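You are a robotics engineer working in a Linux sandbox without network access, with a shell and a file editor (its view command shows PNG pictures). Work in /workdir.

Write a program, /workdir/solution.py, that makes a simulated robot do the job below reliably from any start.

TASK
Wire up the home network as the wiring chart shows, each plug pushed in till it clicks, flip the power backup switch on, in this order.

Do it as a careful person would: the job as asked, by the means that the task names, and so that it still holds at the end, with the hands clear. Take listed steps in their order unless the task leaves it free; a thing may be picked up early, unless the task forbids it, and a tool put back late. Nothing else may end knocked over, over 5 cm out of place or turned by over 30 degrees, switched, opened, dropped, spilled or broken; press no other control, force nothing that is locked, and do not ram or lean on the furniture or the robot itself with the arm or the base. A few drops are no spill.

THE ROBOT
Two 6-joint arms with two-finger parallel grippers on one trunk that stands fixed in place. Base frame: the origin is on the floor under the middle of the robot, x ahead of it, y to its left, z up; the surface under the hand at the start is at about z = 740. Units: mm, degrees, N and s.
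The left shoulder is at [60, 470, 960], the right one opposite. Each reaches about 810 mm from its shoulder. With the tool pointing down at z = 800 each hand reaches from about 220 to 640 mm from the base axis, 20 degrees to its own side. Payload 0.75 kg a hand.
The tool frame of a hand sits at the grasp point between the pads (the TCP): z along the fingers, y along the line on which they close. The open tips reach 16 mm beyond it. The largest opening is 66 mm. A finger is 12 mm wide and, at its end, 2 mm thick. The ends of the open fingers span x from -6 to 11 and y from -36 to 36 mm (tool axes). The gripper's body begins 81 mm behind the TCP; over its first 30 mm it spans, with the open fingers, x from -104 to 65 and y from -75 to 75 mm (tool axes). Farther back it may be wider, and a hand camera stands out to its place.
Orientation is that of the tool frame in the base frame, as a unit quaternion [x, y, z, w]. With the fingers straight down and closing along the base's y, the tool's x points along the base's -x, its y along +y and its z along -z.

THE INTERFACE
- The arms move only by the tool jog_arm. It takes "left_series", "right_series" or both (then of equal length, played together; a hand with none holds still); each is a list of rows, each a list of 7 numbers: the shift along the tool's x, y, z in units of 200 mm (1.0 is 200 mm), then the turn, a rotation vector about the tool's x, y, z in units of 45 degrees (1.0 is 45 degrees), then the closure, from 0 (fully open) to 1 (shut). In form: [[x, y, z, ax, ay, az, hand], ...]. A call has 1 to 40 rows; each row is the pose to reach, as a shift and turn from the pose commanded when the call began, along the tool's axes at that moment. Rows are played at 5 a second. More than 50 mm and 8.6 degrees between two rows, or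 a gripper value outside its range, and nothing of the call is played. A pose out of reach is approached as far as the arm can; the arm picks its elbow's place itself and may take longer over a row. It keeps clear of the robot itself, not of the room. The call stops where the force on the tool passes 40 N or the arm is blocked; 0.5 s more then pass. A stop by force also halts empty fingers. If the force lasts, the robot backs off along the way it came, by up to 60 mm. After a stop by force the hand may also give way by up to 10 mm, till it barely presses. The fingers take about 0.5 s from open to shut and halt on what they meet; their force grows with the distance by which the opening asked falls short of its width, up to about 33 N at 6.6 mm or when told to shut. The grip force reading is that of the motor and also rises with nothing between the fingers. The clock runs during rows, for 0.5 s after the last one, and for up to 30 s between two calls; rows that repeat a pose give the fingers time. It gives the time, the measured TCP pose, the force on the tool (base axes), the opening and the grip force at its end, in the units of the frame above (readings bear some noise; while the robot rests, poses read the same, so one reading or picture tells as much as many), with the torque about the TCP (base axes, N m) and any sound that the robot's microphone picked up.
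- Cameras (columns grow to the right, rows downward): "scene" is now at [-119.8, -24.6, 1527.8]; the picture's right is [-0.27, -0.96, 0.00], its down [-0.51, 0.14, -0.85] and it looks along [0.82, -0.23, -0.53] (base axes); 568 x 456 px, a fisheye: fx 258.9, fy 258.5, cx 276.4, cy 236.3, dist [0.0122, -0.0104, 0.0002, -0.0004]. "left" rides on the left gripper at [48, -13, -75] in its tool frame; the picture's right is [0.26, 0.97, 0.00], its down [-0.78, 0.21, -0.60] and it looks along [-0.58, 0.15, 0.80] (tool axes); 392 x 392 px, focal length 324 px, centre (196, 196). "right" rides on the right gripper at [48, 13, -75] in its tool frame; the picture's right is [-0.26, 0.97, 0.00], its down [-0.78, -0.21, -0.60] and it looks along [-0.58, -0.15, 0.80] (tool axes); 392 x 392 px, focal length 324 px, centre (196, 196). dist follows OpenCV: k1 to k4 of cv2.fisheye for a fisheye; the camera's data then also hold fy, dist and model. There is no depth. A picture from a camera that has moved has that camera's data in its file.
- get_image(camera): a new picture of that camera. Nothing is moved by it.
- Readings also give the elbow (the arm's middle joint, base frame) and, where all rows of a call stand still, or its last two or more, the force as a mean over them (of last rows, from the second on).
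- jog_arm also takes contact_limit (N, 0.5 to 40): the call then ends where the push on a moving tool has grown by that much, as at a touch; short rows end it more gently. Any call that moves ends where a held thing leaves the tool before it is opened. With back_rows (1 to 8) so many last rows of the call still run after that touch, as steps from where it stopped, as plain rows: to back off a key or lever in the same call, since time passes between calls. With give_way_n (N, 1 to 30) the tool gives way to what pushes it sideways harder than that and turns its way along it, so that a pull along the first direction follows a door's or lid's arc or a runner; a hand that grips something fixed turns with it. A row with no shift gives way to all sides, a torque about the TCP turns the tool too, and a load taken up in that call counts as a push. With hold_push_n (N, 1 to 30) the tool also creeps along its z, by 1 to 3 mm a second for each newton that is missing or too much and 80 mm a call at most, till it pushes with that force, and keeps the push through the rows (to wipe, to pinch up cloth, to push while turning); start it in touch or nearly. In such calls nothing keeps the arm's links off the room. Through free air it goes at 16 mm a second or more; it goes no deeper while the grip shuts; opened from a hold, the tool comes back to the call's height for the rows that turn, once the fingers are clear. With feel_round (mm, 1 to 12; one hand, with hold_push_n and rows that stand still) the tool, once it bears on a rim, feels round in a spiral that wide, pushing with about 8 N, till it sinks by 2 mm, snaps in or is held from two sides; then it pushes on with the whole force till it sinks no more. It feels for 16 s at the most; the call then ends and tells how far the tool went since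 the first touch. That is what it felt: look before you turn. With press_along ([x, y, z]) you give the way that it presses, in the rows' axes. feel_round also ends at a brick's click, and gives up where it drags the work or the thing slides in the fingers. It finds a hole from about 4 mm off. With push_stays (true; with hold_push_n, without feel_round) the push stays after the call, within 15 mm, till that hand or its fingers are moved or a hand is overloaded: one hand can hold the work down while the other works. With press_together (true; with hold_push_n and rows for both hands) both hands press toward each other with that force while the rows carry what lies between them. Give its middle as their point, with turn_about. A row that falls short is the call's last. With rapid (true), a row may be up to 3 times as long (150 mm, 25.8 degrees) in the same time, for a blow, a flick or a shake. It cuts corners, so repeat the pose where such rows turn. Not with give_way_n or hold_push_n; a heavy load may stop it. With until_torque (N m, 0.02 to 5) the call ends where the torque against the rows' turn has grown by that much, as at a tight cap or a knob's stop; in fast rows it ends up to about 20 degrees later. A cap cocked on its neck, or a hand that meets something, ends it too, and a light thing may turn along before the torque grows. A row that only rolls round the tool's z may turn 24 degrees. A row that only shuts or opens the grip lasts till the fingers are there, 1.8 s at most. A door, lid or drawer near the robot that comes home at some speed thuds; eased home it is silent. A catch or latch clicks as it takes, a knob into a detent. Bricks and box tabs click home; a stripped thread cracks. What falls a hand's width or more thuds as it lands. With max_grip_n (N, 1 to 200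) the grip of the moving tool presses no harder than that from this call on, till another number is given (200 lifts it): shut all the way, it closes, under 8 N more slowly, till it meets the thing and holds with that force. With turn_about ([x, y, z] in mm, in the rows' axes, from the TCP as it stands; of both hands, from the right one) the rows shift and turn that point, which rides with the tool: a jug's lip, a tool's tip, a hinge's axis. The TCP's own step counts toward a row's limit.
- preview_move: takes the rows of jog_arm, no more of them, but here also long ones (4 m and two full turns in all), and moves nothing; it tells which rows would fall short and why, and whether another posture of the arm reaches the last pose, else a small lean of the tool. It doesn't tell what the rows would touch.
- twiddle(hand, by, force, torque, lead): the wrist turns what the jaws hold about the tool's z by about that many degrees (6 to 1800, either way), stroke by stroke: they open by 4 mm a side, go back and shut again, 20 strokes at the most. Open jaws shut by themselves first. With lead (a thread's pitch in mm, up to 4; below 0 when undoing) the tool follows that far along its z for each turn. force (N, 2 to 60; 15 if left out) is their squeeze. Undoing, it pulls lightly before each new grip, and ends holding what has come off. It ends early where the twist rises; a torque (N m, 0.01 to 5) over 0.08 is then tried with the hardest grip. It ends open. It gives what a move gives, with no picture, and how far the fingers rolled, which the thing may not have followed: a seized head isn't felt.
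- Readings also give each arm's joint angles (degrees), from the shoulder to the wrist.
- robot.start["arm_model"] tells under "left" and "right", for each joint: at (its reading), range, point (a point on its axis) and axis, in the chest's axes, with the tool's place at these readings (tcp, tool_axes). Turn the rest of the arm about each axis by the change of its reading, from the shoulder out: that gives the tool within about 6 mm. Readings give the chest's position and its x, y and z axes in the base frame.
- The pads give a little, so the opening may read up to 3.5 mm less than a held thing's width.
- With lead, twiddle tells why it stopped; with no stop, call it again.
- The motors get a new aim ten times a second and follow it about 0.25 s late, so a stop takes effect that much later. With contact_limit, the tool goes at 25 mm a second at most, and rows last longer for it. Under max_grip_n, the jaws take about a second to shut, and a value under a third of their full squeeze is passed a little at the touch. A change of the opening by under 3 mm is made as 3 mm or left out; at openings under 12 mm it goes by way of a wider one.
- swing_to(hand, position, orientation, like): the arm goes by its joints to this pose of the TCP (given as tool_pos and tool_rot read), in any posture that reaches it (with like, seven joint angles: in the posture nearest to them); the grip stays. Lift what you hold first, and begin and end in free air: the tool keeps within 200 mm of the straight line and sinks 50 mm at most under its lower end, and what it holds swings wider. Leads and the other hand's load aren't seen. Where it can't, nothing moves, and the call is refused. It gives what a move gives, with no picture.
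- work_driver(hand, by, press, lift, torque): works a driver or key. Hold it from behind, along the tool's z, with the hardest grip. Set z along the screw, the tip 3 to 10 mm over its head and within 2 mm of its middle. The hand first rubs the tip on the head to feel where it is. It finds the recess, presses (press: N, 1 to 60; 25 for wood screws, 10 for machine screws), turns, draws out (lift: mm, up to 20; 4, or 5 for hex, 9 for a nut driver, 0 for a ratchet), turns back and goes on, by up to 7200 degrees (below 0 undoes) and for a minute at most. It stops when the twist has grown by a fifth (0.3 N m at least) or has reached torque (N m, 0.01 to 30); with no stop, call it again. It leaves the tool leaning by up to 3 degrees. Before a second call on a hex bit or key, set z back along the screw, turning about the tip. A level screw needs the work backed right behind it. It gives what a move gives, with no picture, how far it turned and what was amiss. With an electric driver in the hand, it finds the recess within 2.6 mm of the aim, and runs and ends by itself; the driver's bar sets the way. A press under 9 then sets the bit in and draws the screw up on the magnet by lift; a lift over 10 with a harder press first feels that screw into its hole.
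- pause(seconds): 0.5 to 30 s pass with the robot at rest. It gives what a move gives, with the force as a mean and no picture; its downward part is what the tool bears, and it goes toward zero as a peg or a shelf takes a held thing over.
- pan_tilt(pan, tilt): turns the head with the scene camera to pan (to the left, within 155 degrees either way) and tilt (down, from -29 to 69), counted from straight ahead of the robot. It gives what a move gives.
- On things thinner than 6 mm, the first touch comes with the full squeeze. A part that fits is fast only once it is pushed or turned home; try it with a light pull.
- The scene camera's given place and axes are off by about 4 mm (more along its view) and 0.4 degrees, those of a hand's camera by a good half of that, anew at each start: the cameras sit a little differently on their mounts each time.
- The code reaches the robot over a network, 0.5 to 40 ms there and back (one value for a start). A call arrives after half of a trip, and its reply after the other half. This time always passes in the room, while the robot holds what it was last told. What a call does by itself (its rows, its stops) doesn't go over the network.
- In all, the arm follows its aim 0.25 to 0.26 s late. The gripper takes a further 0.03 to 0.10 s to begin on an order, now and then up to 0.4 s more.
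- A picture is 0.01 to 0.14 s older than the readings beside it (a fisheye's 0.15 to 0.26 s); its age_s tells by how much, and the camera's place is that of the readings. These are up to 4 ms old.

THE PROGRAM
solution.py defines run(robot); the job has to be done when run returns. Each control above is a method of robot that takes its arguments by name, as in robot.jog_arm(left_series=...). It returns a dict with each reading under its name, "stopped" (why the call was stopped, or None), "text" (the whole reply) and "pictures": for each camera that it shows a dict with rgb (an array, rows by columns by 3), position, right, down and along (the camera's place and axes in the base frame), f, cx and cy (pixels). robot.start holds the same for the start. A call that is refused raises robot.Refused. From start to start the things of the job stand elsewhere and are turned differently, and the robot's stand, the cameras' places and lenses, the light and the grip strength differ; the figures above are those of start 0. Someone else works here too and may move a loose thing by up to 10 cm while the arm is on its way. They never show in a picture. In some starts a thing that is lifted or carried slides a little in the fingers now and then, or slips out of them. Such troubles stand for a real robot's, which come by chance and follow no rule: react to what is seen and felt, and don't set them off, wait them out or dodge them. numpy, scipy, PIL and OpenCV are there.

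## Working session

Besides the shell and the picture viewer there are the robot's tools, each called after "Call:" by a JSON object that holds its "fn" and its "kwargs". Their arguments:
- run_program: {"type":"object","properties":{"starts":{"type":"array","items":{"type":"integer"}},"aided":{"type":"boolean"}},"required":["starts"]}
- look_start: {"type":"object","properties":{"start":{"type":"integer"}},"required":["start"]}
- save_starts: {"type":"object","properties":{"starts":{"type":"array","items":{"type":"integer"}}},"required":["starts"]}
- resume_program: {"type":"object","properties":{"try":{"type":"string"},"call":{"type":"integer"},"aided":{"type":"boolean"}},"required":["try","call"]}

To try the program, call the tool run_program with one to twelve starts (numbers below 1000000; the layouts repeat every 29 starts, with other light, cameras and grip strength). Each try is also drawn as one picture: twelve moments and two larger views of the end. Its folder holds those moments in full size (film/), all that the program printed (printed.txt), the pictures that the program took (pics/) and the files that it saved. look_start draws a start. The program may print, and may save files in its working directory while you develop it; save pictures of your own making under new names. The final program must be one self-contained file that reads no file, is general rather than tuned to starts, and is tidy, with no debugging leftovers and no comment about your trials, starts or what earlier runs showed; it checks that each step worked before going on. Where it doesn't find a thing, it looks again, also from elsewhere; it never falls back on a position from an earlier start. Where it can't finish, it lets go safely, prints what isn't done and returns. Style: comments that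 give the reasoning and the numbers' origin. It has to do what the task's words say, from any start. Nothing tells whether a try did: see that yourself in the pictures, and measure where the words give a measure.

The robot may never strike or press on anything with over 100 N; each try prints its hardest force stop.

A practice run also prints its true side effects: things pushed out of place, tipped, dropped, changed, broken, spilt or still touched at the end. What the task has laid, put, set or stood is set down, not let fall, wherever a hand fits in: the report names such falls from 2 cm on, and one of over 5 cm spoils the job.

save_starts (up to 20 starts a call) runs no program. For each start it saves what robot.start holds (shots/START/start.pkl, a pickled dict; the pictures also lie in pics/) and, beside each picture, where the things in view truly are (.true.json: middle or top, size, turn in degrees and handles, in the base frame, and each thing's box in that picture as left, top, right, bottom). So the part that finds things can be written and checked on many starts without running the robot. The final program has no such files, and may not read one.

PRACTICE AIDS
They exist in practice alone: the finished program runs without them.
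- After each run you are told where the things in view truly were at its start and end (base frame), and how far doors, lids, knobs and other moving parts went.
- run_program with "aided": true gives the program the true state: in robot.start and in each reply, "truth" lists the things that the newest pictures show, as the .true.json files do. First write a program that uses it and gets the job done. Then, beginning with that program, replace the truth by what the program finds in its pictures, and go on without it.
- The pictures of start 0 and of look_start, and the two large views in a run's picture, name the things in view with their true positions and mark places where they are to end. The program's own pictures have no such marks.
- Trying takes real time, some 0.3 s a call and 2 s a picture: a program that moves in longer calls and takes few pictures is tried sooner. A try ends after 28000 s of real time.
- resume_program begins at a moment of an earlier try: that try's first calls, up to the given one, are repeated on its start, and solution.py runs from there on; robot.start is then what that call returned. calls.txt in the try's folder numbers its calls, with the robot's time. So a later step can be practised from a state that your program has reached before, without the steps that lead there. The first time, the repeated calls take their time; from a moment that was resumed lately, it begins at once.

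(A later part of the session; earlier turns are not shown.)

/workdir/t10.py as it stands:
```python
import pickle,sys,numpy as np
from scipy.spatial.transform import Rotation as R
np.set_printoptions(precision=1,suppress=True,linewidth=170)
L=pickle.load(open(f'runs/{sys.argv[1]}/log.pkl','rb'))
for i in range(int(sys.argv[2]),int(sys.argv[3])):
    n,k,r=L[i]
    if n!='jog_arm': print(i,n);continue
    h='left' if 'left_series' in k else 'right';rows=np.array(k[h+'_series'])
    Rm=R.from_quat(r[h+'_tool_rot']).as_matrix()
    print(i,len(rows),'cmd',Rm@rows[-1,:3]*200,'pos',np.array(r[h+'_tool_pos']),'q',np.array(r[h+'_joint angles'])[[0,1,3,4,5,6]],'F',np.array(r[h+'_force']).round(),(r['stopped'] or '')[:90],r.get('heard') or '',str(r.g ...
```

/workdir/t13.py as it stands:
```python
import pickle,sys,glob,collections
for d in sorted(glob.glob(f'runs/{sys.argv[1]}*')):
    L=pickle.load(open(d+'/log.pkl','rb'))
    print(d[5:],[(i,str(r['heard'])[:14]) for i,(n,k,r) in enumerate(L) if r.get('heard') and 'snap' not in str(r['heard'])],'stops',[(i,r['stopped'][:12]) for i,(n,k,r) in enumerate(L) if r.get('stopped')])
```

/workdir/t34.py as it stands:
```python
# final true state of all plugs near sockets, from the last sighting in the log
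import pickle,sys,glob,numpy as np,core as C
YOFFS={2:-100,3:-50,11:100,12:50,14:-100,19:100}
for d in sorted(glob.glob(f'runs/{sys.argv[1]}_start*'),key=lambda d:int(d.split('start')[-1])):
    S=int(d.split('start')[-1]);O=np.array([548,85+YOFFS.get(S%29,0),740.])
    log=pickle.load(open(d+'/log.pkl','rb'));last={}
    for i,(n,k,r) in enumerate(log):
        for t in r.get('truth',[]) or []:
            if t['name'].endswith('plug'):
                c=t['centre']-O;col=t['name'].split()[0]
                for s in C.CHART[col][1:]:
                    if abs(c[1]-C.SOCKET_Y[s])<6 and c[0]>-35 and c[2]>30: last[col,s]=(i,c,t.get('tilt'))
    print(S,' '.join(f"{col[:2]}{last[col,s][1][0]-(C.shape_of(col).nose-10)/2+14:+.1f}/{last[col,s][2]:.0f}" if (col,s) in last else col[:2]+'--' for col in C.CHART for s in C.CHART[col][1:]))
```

Call:
{"fn": "run_program", "kwargs": {"starts": [27,1245,1274,1303,1332,1361,21,1478], "aided": true}}

```text
start 27: the program ran to its end; ended at 1998 s after 1336 calls; force stops 0; side effects: none; picture: runs/042_start27/film.png
truly, at the start (base frame, mm): yellow network lead middle [329.0, 11.0, 743.0]; yellow network plug middle [459.0, -25.0, 746.0], turned -92.0 degrees; orange power lead middle [429.0, -106.0, 743.0]; orange power plug middle [527.0, -99.0, 746.0], turned -104.0 degrees; orange power plug middle [512.0, -159.0, 746.0], turned -104.0 degrees; black power lead middle [439.0, 262.0, 743.0]; black power plug middle [538.0, 254.0, 746.0], turned -113.0 degrees; black power plug middle [513.0, 197.0, 746.0], turned -113.0 degrees; blue network lead middle [321.0, -303.0, 743.0]; blue network plug middle [431.0, -314.0, 746.0], turned -112.0 degrees; blue network plug middle [407.0, -371.0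, 746.0], turned -112.0 degrees; purple usb lead middle [388.0, -452.0, 743.0]; purple usb plug middle [491.0, -488.0, 745.0], turned -126.0 degrees; purple usb plug middle [455.0, -538.0, 745.0], turned -126.0 degrees; green audio lead middle [318.0, -214.0, 743.0]; green audio plug middle [426.0, -160.0, 745.0], turned -77.0 degrees
truly, at the end (base frame, mm): yellow network lead middle [427.0, 48.0, 759.0]; orange power lead middle [442.0, 106.0, 765.0]; orange power plug middle [534.0, 70.0, 780.0], turned -90.0 degrees; black power lead middle [441.0, -15.0, 766.0]; black power plug middle [534.0, 20.0, 780.0], turned -89.0 degrees; black power plug middle [534.0, -49.0, 780.0], turned -90.0 degrees; blue network lead middle [432.0, -194.0, 767.0]; purple usb lead middle [434.0, -353.0, 762.0]; purple usb plug middle [534.0, -415.0, 780.0], turned -90.0 degrees; green audio lead middle [428.0, -421.0, 761.0]; green audio plug middle [536.0, -334.0, 780.0], turned -90.0 degrees; green audio plug middle [536.0, -507.0, 780.0], turned -90.0 degrees; power backup switch middle [606.0, 45.0, 811.0], turned to 11.0 degrees (shut -11.0, open 11.0); blue tape gun middle [412.0, 414.0, 769.0], turned 10.0 degrees; brown carton back bottom flap middle [289.0, 665.0, 751.0], turned to 0.0 degrees (shut 90.0, open 0.0); brown carton back wall middle [378.0, 665.0, 751.0], turned to 178.0 degrees (shut 90.0, open 0.0)
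truly, parts that move: power backup switch turns from -11 (shut) to 11 (open) degrees: -11 at the start, -11 to 11 on the way, 11 at the end; brown carton back bottom flap turns from 90 (shut) to 0 (open) degrees: 0 at the start, 0 to 0 on the way, 0 at the end; brown carton back wall turns from 90 (shut) to 0 (open) degrees: 178 at the start, 178 to 178 on the way, 178 at the end; brown carton back top flap turns from 90 (shut) to 0 (open) degrees: 0 at the start, 0 to 0 on the way, 0 at the end
orange plug: the plug would not go in
All is wired, and the switch is on.

start 1245: the program ran to its end; ended at 1693 s after 1138 calls; force stops 1, the hardest at 40 N; side effects: none; picture: runs/042_start1245/film.png
truly, at the start (base frame, mm): yellow network lead middle [329.0, 11.0, 743.0]; yellow network plug middle [461.0, 36.0, 746.0], turned -92.0 degrees; orange power lead middle [429.0, -106.0, 743.0]; orange power plug middle [512.0, -159.0, 746.0], turned -104.0 degrees; black power lead middle [439.0, 262.0, 743.0]; black power plug middle [538.0, 254.0, 746.0], turned -113.0 degrees; black power plug middle [514.0, 197.0, 746.0], turned -113.0 degrees; blue network lead middle [320.0, -303.0, 743.0]; blue network plug middle [431.0, -314.0, 746.0], turned -112.0 degrees; blue network plug middle [406.0, -371.0, 746.0], turned -112.0 degrees; purple usb lead middle [388.0, -453.0, 743.0]; purple usb plug middle [491.0, -488.0, 745.0], turned -126.0 degrees; purple usb plug middle [454.0, -538.0, 745.0], turned -126.0 degrees; green audio lead middle [318.0, -214.0, 743.0]; green audio plug middle [425.0, -160.0, 745.0], turned -77.0 degrees; green audio plug middle [439.0, -221.0, 745.0], turned -77.0 degrees
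truly, at the end (base frame, mm): yellow network lead middle [427.0, 48.0, 760.0]; orange power lead middle [442.0, 106.0, 766.0]; orange power plug middle [534.0, 141.0, 780.0], turned -89.0 degrees; orange power plug middle [534.0, 70.0, 780.0], turned -90.0 degrees; black power lead middle [495.0, -33.0, 803.0]; black power plug middle [534.0, 20.0, 779.0], turned -90.0 degrees; black power plug middle [534.0, -49.0, 779.0], turned -18.0 degrees; blue network lead middle [432.0, -194.0, 768.0]; purple usb lead middle [434.0, -352.0, 762.0]; purple usb plug middle [534.0, -415.0, 780.0], turned -90.0 degrees; green audio lead middle [427.0, -421.0, 761.0]; green audio plug middle [536.0, -334.0, 780.0], turned -90.0 degrees; green audio plug middle [536.0, -507.0, 780.0], turned -90.0 degrees; power backup switch middle [606.0, 45.0, 811.0], turned to 11.0 degrees (shut -11.0, open 11.0); blue tape gun middle [412.0, 414.0, 769.0], turned 10.0 degrees; brown carton back bottom flap middle [289.0, 665.0, 751.0], turned to 0.0 degrees (shut 90.0, open 0.0)
truly, parts that move: power backup switch turns from -11 (shut) to 11 (open) degrees: -11 at the start, -11 to 11 on the way, 11 at the end; brown carton back bottom flap turns from 90 (shut) to 0 (open) degrees: 0 at the start, 0 to 0 on the way, 0 at the end; brown carton back wall turns from 90 (shut) to 0 (open) degrees: 178 at the start, 178 to 178 on the way, 178 at the end; brown carton back top flap turns from 90 (shut) to 0 (open) degrees: 0 at the start, 0 to 0 on the way, 0 at the end
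All is wired, and the switch is on.

start 1274: the program ran to its end; ended at 1787 s after 1239 calls; force stops 0; side effects: none; picture: runs/042_start1274/film.png
truly, at the start (base frame, mm): yellow network lead middle [329.0, 11.0, 743.0]; yellow network plug middle [461.0, 36.0, 746.0], turned -92.0 degrees; yellow network plug middle [459.0, -26.0, 746.0], turned -92.0 degrees; orange power lead middle [429.0, -106.0, 743.0]; orange power plug middle [527.0, -99.0, 746.0], turned -104.0 degrees; orange power plug middle [512.0, -159.0, 746.0], turned -104.0 degrees; black power lead middle [439.0, 262.0, 743.0]; black power plug middle [538.0, 254.0, 746.0], turned -113.0 degrees; black power plug middle [514.0, 197.0, 746.0], turned -113.0 degrees; blue network lead middle [320.0, -303.0, 743.0]; blue network plug middle [431.0, -314.0, 746.0], turned -112.0 degrees; blue network plug middle [406.0, -371.0, 746.0], turned -112.0 degrees; purple usb lead middle [388.0, -453.0, 743.0]; purple usb plug middle [491.0, -488.0, 745.0], turned -126.0 degrees; purple usb plug middle [454.0, -538.0, 745.0], turned -126.0 degrees; green audio lead middle [318.0, -214.0, 743.0]
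truly, at the end (base frame, mm): yellow network lead middle [427.0, 48.0, 759.0]; yellow network plug middle [536.0, -93.0, 780.0], turned -90.0 degrees; orange power lead middle [442.0, 106.0, 764.0]; orange power plug middle [534.0, 70.0, 779.0], turned -90.0 degrees; black power lead middle [441.0, -15.0, 765.0]; black power plug middle [534.0, 20.0, 780.0], turned -89.0 degrees; black power plug middle [534.0, -49.0, 779.0], turned -90.0 degrees; blue network lead middle [432.0, -194.0, 767.0]; purple usb lead middle [434.0, -352.0, 762.0]; purple usb plug middle [533.0, -415.0, 780.0], turned -90.0 degrees; green audio lead middle [428.0, -421.0, 761.0]; green audio plug middle [536.0, -334.0, 780.0], turned -90.0 degrees; green audio plug middle [536.0, -507.0, 780.0], turned -90.0 degrees; power backup switch middle [606.0, 45.0, 811.0], turned to 11.0 degrees (shut -11.0, open 11.0); blue tape gun middle [412.0, 414.0, 769.0], turned 10.0 degrees; brown carton back bottom flap middle [289.0, 665.0, 751.0], turned to 0.0 degrees (shut 90.0, open 0.0)
truly, parts that move: power backup switch turns from -11 (shut) to 11 (open) degrees: -11 at the start, -11 to 11 on the way, 11 at the end; brown carton back bottom flap turns from 90 (shut) to 0 (open) degrees: 0 at the start, 0 to 0 on the way, 0 at the end; brown carton back wall turns from 90 (shut) to 0 (open) degrees: 178 at the start, 178 to 178 on the way, 178 at the end; brown carton back top flap turns from 90 (shut) to 0 (open) degrees: 0 at the start, 0 to 0 on the way, 0 at the end
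All is wired, and the switch is on.

start 1303: the program ran to its end; ended at 2011 s after 1369 calls; force stops 2, the hardest at 40 N; side effects: none; picture: runs/042_start1303/film.png
truly, at the start (base frame, mm): yellow network lead middle [329.0, 11.0, 743.0]; yellow network plug middle [461.0, 36.0, 746.0], turned -92.0 degrees; yellow network plug middle [459.0, -26.0, 746.0], turned -92.0 degrees; orange power lead middle [429.0, -106.0, 743.0]; orange power plug middle [527.0, -99.0, 746.0], turned -104.0 degrees; orange power plug middle [512.0, -159.0, 746.0], turned -104.0 degrees; black power lead middle [439.0, 262.0, 743.0]; black power plug middle [538.0, 254.0, 746.0], turned -113.0 degrees; black power plug middle [514.0, 197.0, 746.0], turned -113.0 degrees; blue network lead middle [320.0, -303.0, 743.0]; blue network plug middle [431.0, -314.0, 746.0], turned -112.0 degrees; blue network plug middle [406.0, -371.0, 746.0], turned -112.0 degrees; purple usb lead middle [388.0, -453.0, 743.0]; purple usb plug middle [491.0, -488.0, 745.0], turned -126.0 degrees; purple usb plug middle [454.0, -538.0, 745.0], turned -126.0 degrees; green audio lead middle [318.0, -214.0, 743.0]
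truly, at the end (base frame, mm): yellow network lead middle [427.0, 49.0, 759.0]; yellow network plug middle [536.0, -93.0, 780.0], turned -90.0 degrees; orange power lead middle [442.0, 105.0, 765.0]; orange power plug middle [534.0, 70.0, 780.0], turned -90.0 degrees; black power lead middle [441.0, -15.0, 765.0]; black power plug middle [533.0, 20.0, 779.0], turned -89.0 degrees; black power plug middle [534.0, -49.0, 780.0], turned -91.0 degrees; blue network lead middle [432.0, -194.0, 769.0]; purple usb lead middle [434.0, -351.0, 762.0]; purple usb plug middle [534.0, -415.0, 780.0], turned -90.0 degrees; green audio lead middle [443.0, -414.0, 776.0]; green audio plug middle [536.0, -507.0, 780.0], turned -90.0 degrees; green audio plug middle [536.0, -334.0, 780.0], turned -119.0 degrees; power backup switch middle [606.0, 45.0, 811.0], turned to 10.9 degrees (shut -11.0, open 11.0); blue tape gun middle [412.0, 414.0, 769.0], turned 10.0 degrees; brown carton back bottom flap middle [289.0, 665.0, 751.0], turned to 0.0 degrees (shut 90.0, open 0.0)
truly, parts that move: power backup switch turns from -11 (shut) to 11 (open) degrees: -11 at the start, -11 to 10.9 on the way, 10.9 at the end; brown carton back bottom flap turns from 90 (shut) to 0 (open) degrees: 0 at the start, 0 to 0 on the way, 0 at the end; brown carton back wall turns from 90 (shut) to 0 (open) degrees: 178 at the start, 178 to 178 on the way, 178 at the end; brown carton back top flap turns from 90 (shut) to 0 (open) degrees: 0 at the start, 0 to 0 on the way, 0 at the end
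green plug: the plug would not go in
All is wired, and the switch is on.

start 1332: the program ran to its end; ended at 1812 s after 1219 calls; force stops 0; side effects: none; picture: runs/042_start1332/film.png
truly, at the start (base frame, mm): yellow network lead middle [329.0, 11.0, 743.0]; yellow network plug middle [461.0, 36.0, 746.0], turned -92.0 degrees; yellow network plug middle [459.0, -26.0, 746.0], turned -92.0 degrees; orange power lead middle [429.0, -106.0, 743.0]; orange power plug middle [527.0, -99.0, 746.0], turned -104.0 degrees; orange power plug middle [512.0, -159.0, 746.0], turned -104.0 degrees; black power lead middle [439.0, 262.0, 743.0]; black power plug middle [538.0, 254.0, 746.0], turned -113.0 degrees; black power plug middle [514.0, 197.0, 746.0], turned -113.0 degrees; blue network lead middle [320.0, -303.0, 743.0]; blue network plug middle [431.0, -314.0, 746.0], turned -112.0 degrees; blue network plug middle [406.0, -371.0, 746.0], turned -112.0 degrees; purple usb lead middle [388.0, -453.0, 743.0]; purple usb plug middle [491.0, -488.0, 745.0], turned -126.0 degrees; purple usb plug middle [454.0, -538.0, 745.0], turned -126.0 degrees; green audio lead middle [318.0, -214.0, 743.0]
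truly, at the end (base frame, mm): yellow network lead middle [427.0, 48.0, 759.0]; orange power lead middle [442.0, 105.0, 765.0]; orange power plug middle [533.0, 70.0, 779.0], turned -89.0 degrees; black power lead middle [461.0, 13.0, 763.0]; black power plug middle [534.0, -49.0, 780.0], turned -91.0 degrees; black power plug middle [534.0, 20.0, 780.0], turned -90.0 degrees; blue network lead middle [432.0, -194.0, 768.0]; purple usb lead middle [434.0, -352.0, 762.0]; purple usb plug middle [534.0, -415.0, 780.0], turned -90.0 degrees; green audio lead middle [427.0, -421.0, 761.0]; green audio plug middle [536.0, -334.0, 780.0], turned -90.0 degrees; green audio plug middle [536.0, -507.0, 780.0], turned -90.0 degrees; power backup switch middle [606.0, 45.0, 811.0], turned to 11.0 degrees (shut -11.0, open 11.0); blue tape gun middle [412.0, 414.0, 769.0], turned 10.0 degrees; brown carton back bottom flap middle [289.0, 665.0, 751.0], turned to 0.0 degrees (shut 90.0, open 0.0); brown carton back wall middle [378.0, 665.0, 751.0], turned to 178.0 degrees (shut 90.0, open 0.0)
truly, parts that move: power backup switch turns from -11 (shut) to 11 (open) degrees: -11 at the start, -11 to 11 on the way, 11 at the end; brown carton back bottom flap turns from 90 (shut) to 0 (open) degrees: 0 at the start, 0 to 0 on the way, 0 at the end; brown carton back wall turns from 90 (shut) to 0 (open) degrees: 178 at the start, 178 to 178 on the way, 178 at the end; brown carton back top flap turns from 90 (shut) to 0 (open) degrees: 0 at the start, 0 to 0 on the way, 0 at the end
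All is wired, and the switch is on.

start 1361: the program ran to its end; ended at 1614 s after 1107 calls; force stops 0; side effects: none; picture: runs/042_start1361/film.png
truly, at the start (base frame, mm): yellow network lead middle [329.0, 11.0, 743.0]; yellow network plug middle [461.0, 36.0, 746.0], turned -92.0 degrees; yellow network plug middle [459.0, -26.0, 746.0], turned -92.0 degrees; orange power lead middle [429.0, -106.0, 743.0]; orange power plug middle [527.0, -99.0, 746.0], turned -104.0 degrees; orange power plug middle [512.0, -159.0, 746.0], turned -104.0 degrees; black power lead middle [439.0, 262.0, 743.0]; black power plug middle [538.0, 254.0, 746.0], turned -113.0 degrees; black power plug middle [514.0, 197.0, 746.0], turned -113.0 degrees; blue network lead middle [320.0, -303.0, 743.0]; blue network plug middle [431.0, -314.0, 746.0], turned -112.0 degrees; blue network plug middle [406.0, -371.0, 746.0], turned -112.0 degrees; purple usb lead middle [388.0, -453.0, 743.0]; purple usb plug middle [491.0, -488.0, 745.0], turned -126.0 degrees; green audio lead middle [318.0, -214.0, 743.0]; green audio plug middle [425.0, -160.0, 745.0], turned -77.0 degrees
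truly, at the end (base frame, mm): yellow network lead middle [427.0, 48.0, 759.0]; yellow network plug middle [536.0, -93.0, 780.0], turned -90.0 degrees; orange power lead middle [441.0, 104.0, 772.0]; orange power plug middle [534.0, 70.0, 780.0], turned -90.0 degrees; black power lead middle [441.0, -14.0, 766.0]; black power plug middle [534.0, 20.0, 780.0], turned -89.0 degrees; black power plug middle [534.0, -49.0, 779.0], turned -91.0 degrees; blue network lead middle [432.0, -194.0, 769.0]; purple usb lead middle [434.0, -352.0, 762.0]; purple usb plug middle [534.0, -290.0, 780.0], turned -90.0 degrees; purple usb plug middle [534.0, -415.0, 780.0], turned -90.0 degrees; green audio lead middle [428.0, -421.0, 761.0]; green audio plug middle [536.0, -334.0, 780.0], turned -90.0 degrees; green audio plug middle [536.0, -507.0, 780.0], turned -90.0 degrees; power backup switch middle [606.0, 45.0, 811.0], turned to 11.0 degrees (shut -11.0, open 11.0); blue tape gun middle [412.0, 414.0, 769.0], turned 10.0 degrees
truly, parts that move: power backup switch turns from -11 (shut) to 11 (open) degrees: -11 at the start, -11 to 11 on the way, 11 at the end; brown carton back bottom flap turns from 90 (shut) to 0 (open) degrees: 0 at the start, 0 to 0 on the way, 0 at the end; brown carton back wall turns from 90 (shut) to 0 (open) degrees: 178 at the start, 178 to 178 on the way, 178 at the end; brown carton back top flap turns from 90 (shut) to 0 (open) degrees: 0 at the start, 0 to 0 on the way, 0 at the end
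All is wired, and the switch is on.

start 21: the program ran to its end; ended at 2326 s after 1496 calls; force stops 1, the hardest at 40 N; side effects: none; picture: runs/042_start21/film.png
truly, at the start (base frame, mm): yellow network lead middle [385.0, 153.0, 743.0]; yellow network plug middle [517.0, 181.0, 746.0], turned -92.0 degrees; yellow network plug middle [515.0, 119.0, 746.0], turned -93.0 degrees; orange power lead middle [336.0, 171.0, 746.0]; orange power plug middle [426.0, 139.0, 746.0], turned -127.0 degrees; orange power plug middle [405.0, 103.0, 746.0], turned -116.0 degrees; black power lead middle [335.0, 333.0, 743.0]; black power plug middle [426.0, 372.0, 746.0], turned -85.0 degrees; black power plug middle [431.0, 310.0, 746.0], turned -85.0 degrees; blue network lead middle [413.0, -171.0, 743.0]; blue network plug middle [523.0, -169.0, 746.0], turned -106.0 degrees; blue network plug middle [506.0, -229.0, 746.0], turned -106.0 degrees; purple usb lead middle [329.0, -284.0, 743.0]; purple usb plug middle [437.0, -287.0, 745.0], turned -108.0 degrees; purple usb plug middle [418.0, -346.0, 745.0], turned -108.0 degrees; green audio lead middle [394.0, 1.0, 743.0]
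truly, at the end (base frame, mm): yellow network lead middle [426.0, 249.0, 760.0]; yellow network plug middle [536.0, 107.0, 780.0], turned -90.0 degrees; orange power lead middle [443.0, 306.0, 764.0]; black power lead middle [442.0, 185.0, 761.0]; black power plug middle [534.0, 220.0, 780.0], turned -90.0 degrees; black power plug middle [534.0, 151.0, 780.0], turned -90.0 degrees; blue network lead middle [464.0, 27.0, 766.0]; blue network plug middle [535.0, 63.0, 780.0], turned -90.0 degrees; purple usb lead middle [469.0, -125.0, 764.0]; green audio lead middle [429.0, -216.0, 759.0]; green audio plug middle [536.0, -307.0, 780.0], turned -90.0 degrees; memory module middle [400.0, -615.0, 769.0], turned -90.0 degrees; memory module middle [444.0, -615.0, 769.0], turned -90.0 degrees; blue tape gun middle [412.0, 614.0, 769.0], turned 10.0 degrees; network card middle [484.0, -612.0, 778.0], turned -90.0 degrees; graphics card middle [540.0, -614.0, 782.0], turned -90.0 degrees
truly, parts that move: power backup switch turns from -11 (shut) to 11 (open) degrees: -11 at the start, -11 to 11 on the way, 11 at the end
green plug: stopped in row 11 (right hand): the arm was blocked; the commanded pose is now the measured one
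Setback: stopped in row 19 (right hand): the force on the tool passed its limit at 40 N (the readings are from after the stop); the commanded pose is now the measured one
blue plug: the left hand fell short of its aim
Setback: the left hand fell short of its aim
blue plug: the left hand fell short of its aim
Setback: the left hand fell short of its aim
All is wired, and the switch is on.

start 1478: the program ran to its end; ended at 1559 s after 1077 calls; force stops 0; side effects: none; picture: runs/042_start1478/film.png
truly, at the start (base frame, mm): yellow network lead middle [395.0, 77.0, 743.0]; yellow network plug middle [526.0, 105.0, 746.0], turned -91.0 degrees; yellow network plug middle [526.0, 43.0, 746.0], turned -91.0 degrees; orange power lead middle [396.0, -76.0, 743.0]; orange power plug middle [458.0, 1.0, 746.0], turned -56.0 degrees; black power lead middle [332.0, 167.0, 743.0]; black power plug middle [428.0, 192.0, 746.0], turned -94.0 degrees; black power plug middle [424.0, 130.0, 746.0], turned -94.0 degrees; blue network lead middle [336.0, -208.0, 745.0]; blue network plug middle [446.0, -218.0, 747.0], turned -109.0 degrees; blue network plug middle [421.0, -278.0, 746.0], turned -114.0 degrees; purple usb lead middle [411.0, -429.0, 743.0]; purple usb plug middle [495.0, -360.0, 745.0], turned -67.0 degrees; green audio lead middle [325.0, -190.0, 746.0]; green audio plug middle [400.0, -95.0, 746.0], turned -54.0 degrees; green audio plug middle [436.0, -143.0, 745.0], turned -53.0 degrees
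truly, at the end (base frame, mm): yellow network lead middle [426.0, 151.0, 760.0]; yellow network plug middle [536.0, 7.0, 780.0], turned -90.0 degrees; orange power lead middle [441.0, 205.0, 767.0]; black power lead middle [441.0, 85.0, 766.0]; black power plug middle [534.0, 120.0, 779.0], turned -90.0 degrees; black power plug middle [534.0, 51.0, 780.0], turned -90.0 degrees; blue network lead middle [433.0, -91.0, 762.0]; blue network plug middle [536.0, -37.0, 780.0], turned -90.0 degrees; purple usb lead middle [434.0, -252.0, 762.0]; purple usb plug middle [534.0, -315.0, 780.0], turned -90.0 degrees; green audio lead middle [427.0, -321.0, 761.0]; green audio plug middle [536.0, -407.0, 780.0], turned -90.0 degrees; blue tape gun middle [412.0, 514.0, 769.0], turned 10.0 degrees; memory module middle [400.0, -715.0, 769.0], turned -90.0 degrees; memory module middle [444.0, -715.0, 769.0], turned -90.0 degrees; network card middle [484.0, -712.0, 778.0], turned -90.0 degrees
truly, parts that move: power backup switch turns from -11 (shut) to 11 (open) degrees: -11 at the start, -11 to 11 on the way, 11 at the end; brown carton back bottom flap turns from 90 (shut) to 0 (open) degrees: 0 at the start, 0 to 0 on the way, 0 at the end; brown carton back wall turns from 90 (shut) to 0 (open) degrees: 178 at the start, 178 to 178 on the way, 178 at the end; brown carton back top flap turns from 90 (shut) to 0 (open) degrees: 0 at the start, 0 to 0 on the way, 0 at the end
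All is wired, and the switch is on.
```

```bash
cd /workdir && ls && ls runs | tail -12 && python tr.py 042_start21 | cut -c1-200 | head -80
```

```text
E.pkl
ba.py
ba2.pkl
ba2.py
ba3.py
base.py
boot.pkl
boot.py
build.sh
col.pkl
core.py
data.py
dev.py
e0.py
e1.py
e2.py
e3.py
e4.py
e5.py
e6.py
e7.py
e8.py
e_a.py
e_b.py
e_c.py
e_d.py
ed.py
exp.py
final_041.py
fing.pkl
fing.py
fing2.py
fix1.py
fix2.py
fix3.py
fix4.py
fix5.py
heldcases.pkl
heldres.pkl
j1.py
j2.py
j3.py
j4.py
j5.py
kfit.py
kfit2.py
kin.py
l1.txt
l2.txt
lag.pkl
lag.py
loc.py
loc1.py
model.pkl
mos.py
pics
plot.py
poses.pkl
rp.py
runs
seat.pkl
seat2.pkl
seat3.pkl
sfm.py
sfm0.pkl
sfm1.pkl
shots
solution.py
src
src_019
src_020
src_022
src_026
src_027
src_028
src_033
src_034
src_036
src_038
src_040
start0
t1.py
t10.py
t11.py
t12.py
t13.py
t14.py
t15.py
t16.py
t17.py
t18.py
t19.py
t2.py
t20.py
t21.py
t22.py
t23.py
t24.py
t25.py
t26.py
t27.py
t28.py
t29.py
t3.py
t30.py
t31.py
t32.py
t33.py
t34.py
t35.py
t36.py
t37.py
t38.py
t39.py
t4.py
t40.py
t41.py
t42.py
t43.py
t44.py
t45.py
t46.py
t47.py
t48.py
t49.py
t5.py
t50.py
t51.py
t52.py
t53.py
t54.py
t55.py
t6.py
t7.py
t8.py
t9.py
tidy1.py
tidy2.py
tools.py
tr.py
v
vec.py
041_start25
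041_start26
041_start27
041_start28
042_start1245
042_start1274
042_start1303
042_start1332
042_start1361
042_start1478
042_start21
042_start27
042_start21 [1495] H 13 m 0 b 0
   [469] blue [-51 -212] yaw -55 x0.0 right p26 None room [14 14] cov 0 end 2 [-55 1 -2] lay [-190 -208] -107
   [522] DRAG tugs blue from call 500 [(-186, -206, -132)] [[-153, -168], [-110, -120]] -> [(-111, -197, -105)]
   [525] blue [-113 -197] yaw -107 x0.0 right p10 None room [14 14] cov 0 end 2 [-107 -1 -1] lay [-260 -32] 179
   [729] green [-27 -60] yaw 16 x0.0 right p34 None room [2 3] cov 3 end 1 [16 2 -3] lay [-140 -312] -76
   [849] DRAG tugs green from call 830 [(-118, -142, 57)] [[-147, -190], [-186, -259]] -> [(-156, -213, 59)]
   [882] CHECK pop gr0.2/0.95 pu0.0/0.99 pu1.1/0.96 bl-2.0/0.94 bl-2.4/0.97 bl-2.5/0.96 bl-2.0/0.95 bl-12.6/0.06 bl0.0/0.00 bl-15.1/0.07 ye0.6/0.99 bl0.4/0.84 bl1.1/0.88 bl0.2/0.84 bl0.2/0.90 or0.6/0.
   [903] SWEEP blue 0 n=2
   [934] DRAG tugs blue from call 911 [(-32, 1, 93)] [[-94, -116], [-131, -147]] -> [(-31, 5, 90)]
   [958] DRAG tugs blue from call 938 [(-31, 5, 90)] [[-90, -98], [-200, -145]] -> [(-98, -1, 88)]
   [962] blue [-99 -1] yaw 89 x0.0 left p14 -22 room [14 14] cov 0 end 2 [89 -2 1] !left hand fell short of its  lay [-150 -8] 107
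   [991] blue [-155 -2] yaw 108 x0.0 left p22 -22 room [14 14] cov 0 end 2 [108 1 2] !left hand fell short of its  lay [-180 -16] 118
   [1046] DRAG tugs blue from call 1027 [(-186, -4, 120)] [[-170, -49], [-167, -113]] -> [(-187, -35, 127)]
   [1051] blue [-189 -35] yaw 128 x0.0 right p26 None room [14 14] cov 0 end 2 [127 2 -2] lay [-190 -40] 128
   [1085] blue [-191 -39] yaw 129 x0.0 right p26 None room [14 14] cov 0 end 2 [128 2 -1] lay [-210 -56] 137
   [1248] CHECK gr0.3/0.97 pu0.3/1.00 gr0.0/0.98 pu0.5/0.98 bl0.5/0.96 bl0.8/0.98 ye0.2/0.97 bl0.7/0.82 bl1.1/0.88 bl0.2/0.86 or0.4/0.96 or0.3/0.99 ye0.4/0.97 12
   [1459] SWITCH False 
   [1475] SWITCH True click
   [1495] CHECK ye0.2/0.98 or0.4/0.98 or0.3/0.94 bl1.1/0.90 bl0.3/0.83 bl1.1/0.90 ye0.4/0.96 bl0.6/0.97 bl0.7/0.97 pu0.7/0.98 gr1.5/0.97 pu0.3/0.97 gr0.4/0.96 12
```

```bash
cd /workdir && python t13.py 042 | cut -c1-220 | head -80; python t34.py 042 | cut -c1-220
```

```text
042_start1245 [(1105, 'click')] stops [(273, 'stopped in r')]
042_start1274 [(753, 'pop'), (1209, 'click')] stops []
042_start1303 [(1339, 'click')] stops [(795, 'stopped in r'), (851, 'stopped in r')]
042_start1332 [(1185, 'click')] stops []
042_start1361 [(1077, 'click')] stops []
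042_start1478 [(1056, 'click')] stops []
042_start21 [(842, 'pop'), (1471, 'click')] stops [(751, 'stopped in r'), (752, 'stopped in r')]
042_start27 [(1306, 'click')] stops []
21 ye-0.5/90 ye+0.5/90 bl+0.0/91 bl+0.0/90 or+0.0/89 or+0.0/90 bl-0.5/91 bl+0.5/90 pu+0.5/90 pu+0.5/91 gr+0.0/91 gr+0.0/90
27 ye-- ye-- bl-- bl-- or-- or-- bl-- bl-- pu-- pu-- gr-- gr--
1245 ye-- ye-- bl-- bl-- or-- or-- bl-- bl-- pu-- pu-- gr-- gr--
1274 ye-- ye-- bl-- bl-- or-- or-- bl-- bl-- pu-- pu-- gr-- gr--
1303 ye-- ye-- bl-- bl-- or-- or-- bl-- bl-- pu-- pu-- gr-- gr--
1332 ye-- ye-- bl-- bl-- or-- or-- bl-- bl-- pu-- pu-- gr-- gr--
1361 ye-- ye-- bl-- bl-- or-- or-- bl-- bl-- pu-- pu-- gr-- gr--
1478 ye-- ye-- bl-- bl-- or-- or-- bl-- bl-- pu-- pu-- gr-- gr--
```

```bash
cd /workdir && python t10.py 042_start21 726 760 | cut -c1-220
```

```text
726 20 cmd [ -74.2 -333.2 -195.8] pos [447.7  79.4 836.1] q [43.1 55.9 42.9  5.8 89.5 15.4] F [-9. 10. -1.]   
727 3 cmd [ 6.  -7.3 26. ] pos [450.4  74.7 840.2] q [43.1 55.9 41.9  6.2 89.1 15.3] F [-1.  1. -4.]   
728 3 cmd [0. 0. 0.] pos [451.1  74.2 840.5] q [43.1 55.8 42.2  6.2 88.5 15.3] F [ 12. -11.  -1.]   
729 get_image
730 3 cmd [-0.5  0.4 11.2] pos [449.6  75.4 849.3] q [43.1 55.  42.   6.2 89.8 15.3] F [ 0. -0. -4.]   
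731 20 cmd [-284.3  251.1   83.7] pos [326.3 414.8 997. ] q [  8.8 -17.6 120.7   4.1  73.1   6. ] F [ 5. -1.  0.]   
732 24 cmd [ -33.7  448.8 -137.2] pos [441.    1.3 835.3] q [ 54.6  47.8  60.5 -13.3  55.2  32.3] F [ -7. -10.   1.]   
733 3 cmd [ -1.8   6.6 -21.1] pos [442.    9.8 820.9] q [ 54.9  49.5  60.5 -13.4  51.9  33.5] F [1. 2. 3.]   
734 get_image
735 3 cmd [0. 0. 0.] pos [441.1   9.7 819.4] q [ 55.   49.7  60.5 -13.5  51.9  33.5] F [0. 0. 4.]   
736 3 cmd [ 2.5  4.  32.9] pos [439.4   8.3 824.6] q [ 55.   49.   60.5 -13.3  53.1  33.2] F [ 6.  8. -2.]   
737 6 cmd [75.7  4.7  2.3] pos [511.7  30.  834.3] q [ 53.7  58.   45.7 -26.5  49.8  46.5] F [-6. -9.  3.]   
738 4 cmd [  0.2  -4.5 -45.2] pos [515.1  27.2 793.9] q [ 53.4  61.4  47.1 -28.9  45.2  49.4] F [1. 4. 2.]   
739 get_image
740 3 cmd [ -3.4   0.9 -12.5] pos [509.9  27.2 775.9] q [ 53.4  64.8  42.4 -25.1  49.3  46.3] F [-10. -12.   3.]   
741 3 cmd [2.4 0.6 0.8] pos [512.5  28.4 776.8] q [ 53.3  64.8  42.5 -25.7  48.3  46.9] F [3. 4. 1.]   
742 3 cmd [0. 0. 0.] pos [513.6  27.4 775.6] q [ 53.1  64.8  42.7 -25.7  48.   47.1] F [5. 4. 1.]   
743 3 cmd [-1.3  0.4 -2.4] pos [513.4  27.1 774.5] q [ 53.1  64.8  42.9 -25.8  47.8  47.2] F [-0. -1.  2.]   
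744 3 cmd [-0.6  0.4 -4.3] pos [512.9  27.8 773.4] q [ 53.1  64.9  42.9 -25.5  47.6  47. ] F [-2. -3.  2.]   
745 3 cmd [-0.3  0.  -6.3] pos [512.6  28.2 768.4] q [ 53.1  65.4  42.9 -25.6  47.   47.1] F [-1.  0.  3.]   
746 3 cmd [-0.2 -0.2 -4.3] pos [512.8  26.7 761.5] q [ 53.1  66.1  43.  -26.3  46.7  47.4] F [-6. -7.  4.]   
747 3 cmd [0. 0. 0.] pos [513.   27.1 761. ] q [ 53.2  66.6  41.9 -26.1  47.5  47.2] F [ -9. -12.   3.]   
748 6 cmd [-20.5  -1.6  26.1] pos [488.   18.7 762.1] q [ 54.7  60.4  54.4 -29.6  42.8  53.1] F [ 8. 11. -4.]   
749 6 cmd [ 0.8  0.9 47.1] pos [487.   17.9 802.3] q [ 54.8  56.2  54.4 -27.3  47.   50.2] F [-1. -1. -5.]   
750 2 cmd [0.3 0.5 9.5] pos [486.7  17.3 811.3] q [ 54.8  55.3  54.4 -26.9  48.1  49.5] F [ 0. -1. -5.]   
751 20 cmd [-234.4   55.8  277.7] pos [437.4   8.1 912.2] q [ 64.4  41.3  68.7 -53.2  56.5  76.7] F [ 3.  2. -3.] stopped in row 11 (right hand): the arm was blocked; the commanded pose is now the measure  
752 21 cmd [-208.3  -30.5 -121. ] pos [ 415.  -142.3  844.8] q [ 56.1  38.9  80.7 -35.8  73.  128.7] F [ 4.  5. -4.] stopped in row 19 (right hand): the force on the tool passed its limit at 40 N (the readin  
753 17 cmd [ -1.8  -5.  -91.8] pos [ 414.9 -151.4  761.3] q [ 55.6  48.4  81.3 -37.8  66.6 133.4] F [-4. -2. 14.]   
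754 3 cmd [0. 0. 0.] pos [ 415.5 -150.9  759.2] q [ 55.6  48.6  81.3 -38.1  66.2 133.6] F [-2.  2. 13.]   
755 7 cmd [-7.8  4.  62.6] pos [ 404.4 -153.1  798.1] q [ 56.4  43.1  83.3 -36.4  70.1 131.2] F [ 6.  8. -4.]   
756 5 cmd [ 1.1  2.  53.2] pos [ 404.1 -153.6  848.1] q [ 56.5  37.6  82.8 -35.5  75.  127.3] F [-1. -0. -4.]   
757 20 cmd [37.3  0.9 66.5] pos [ 382.2 -126.6  935. ] q [41.6 34.9 64.2 12.5 95.  38.8] F [-9. -7. -2.]   
758 3 cmd [0. 0. 0.] pos [ 382.9 -126.7  934.6] q [41.5 35.2 63.9 12.6 95.2 38.5] F [-9. -8. -1.]   
759 get_image
```

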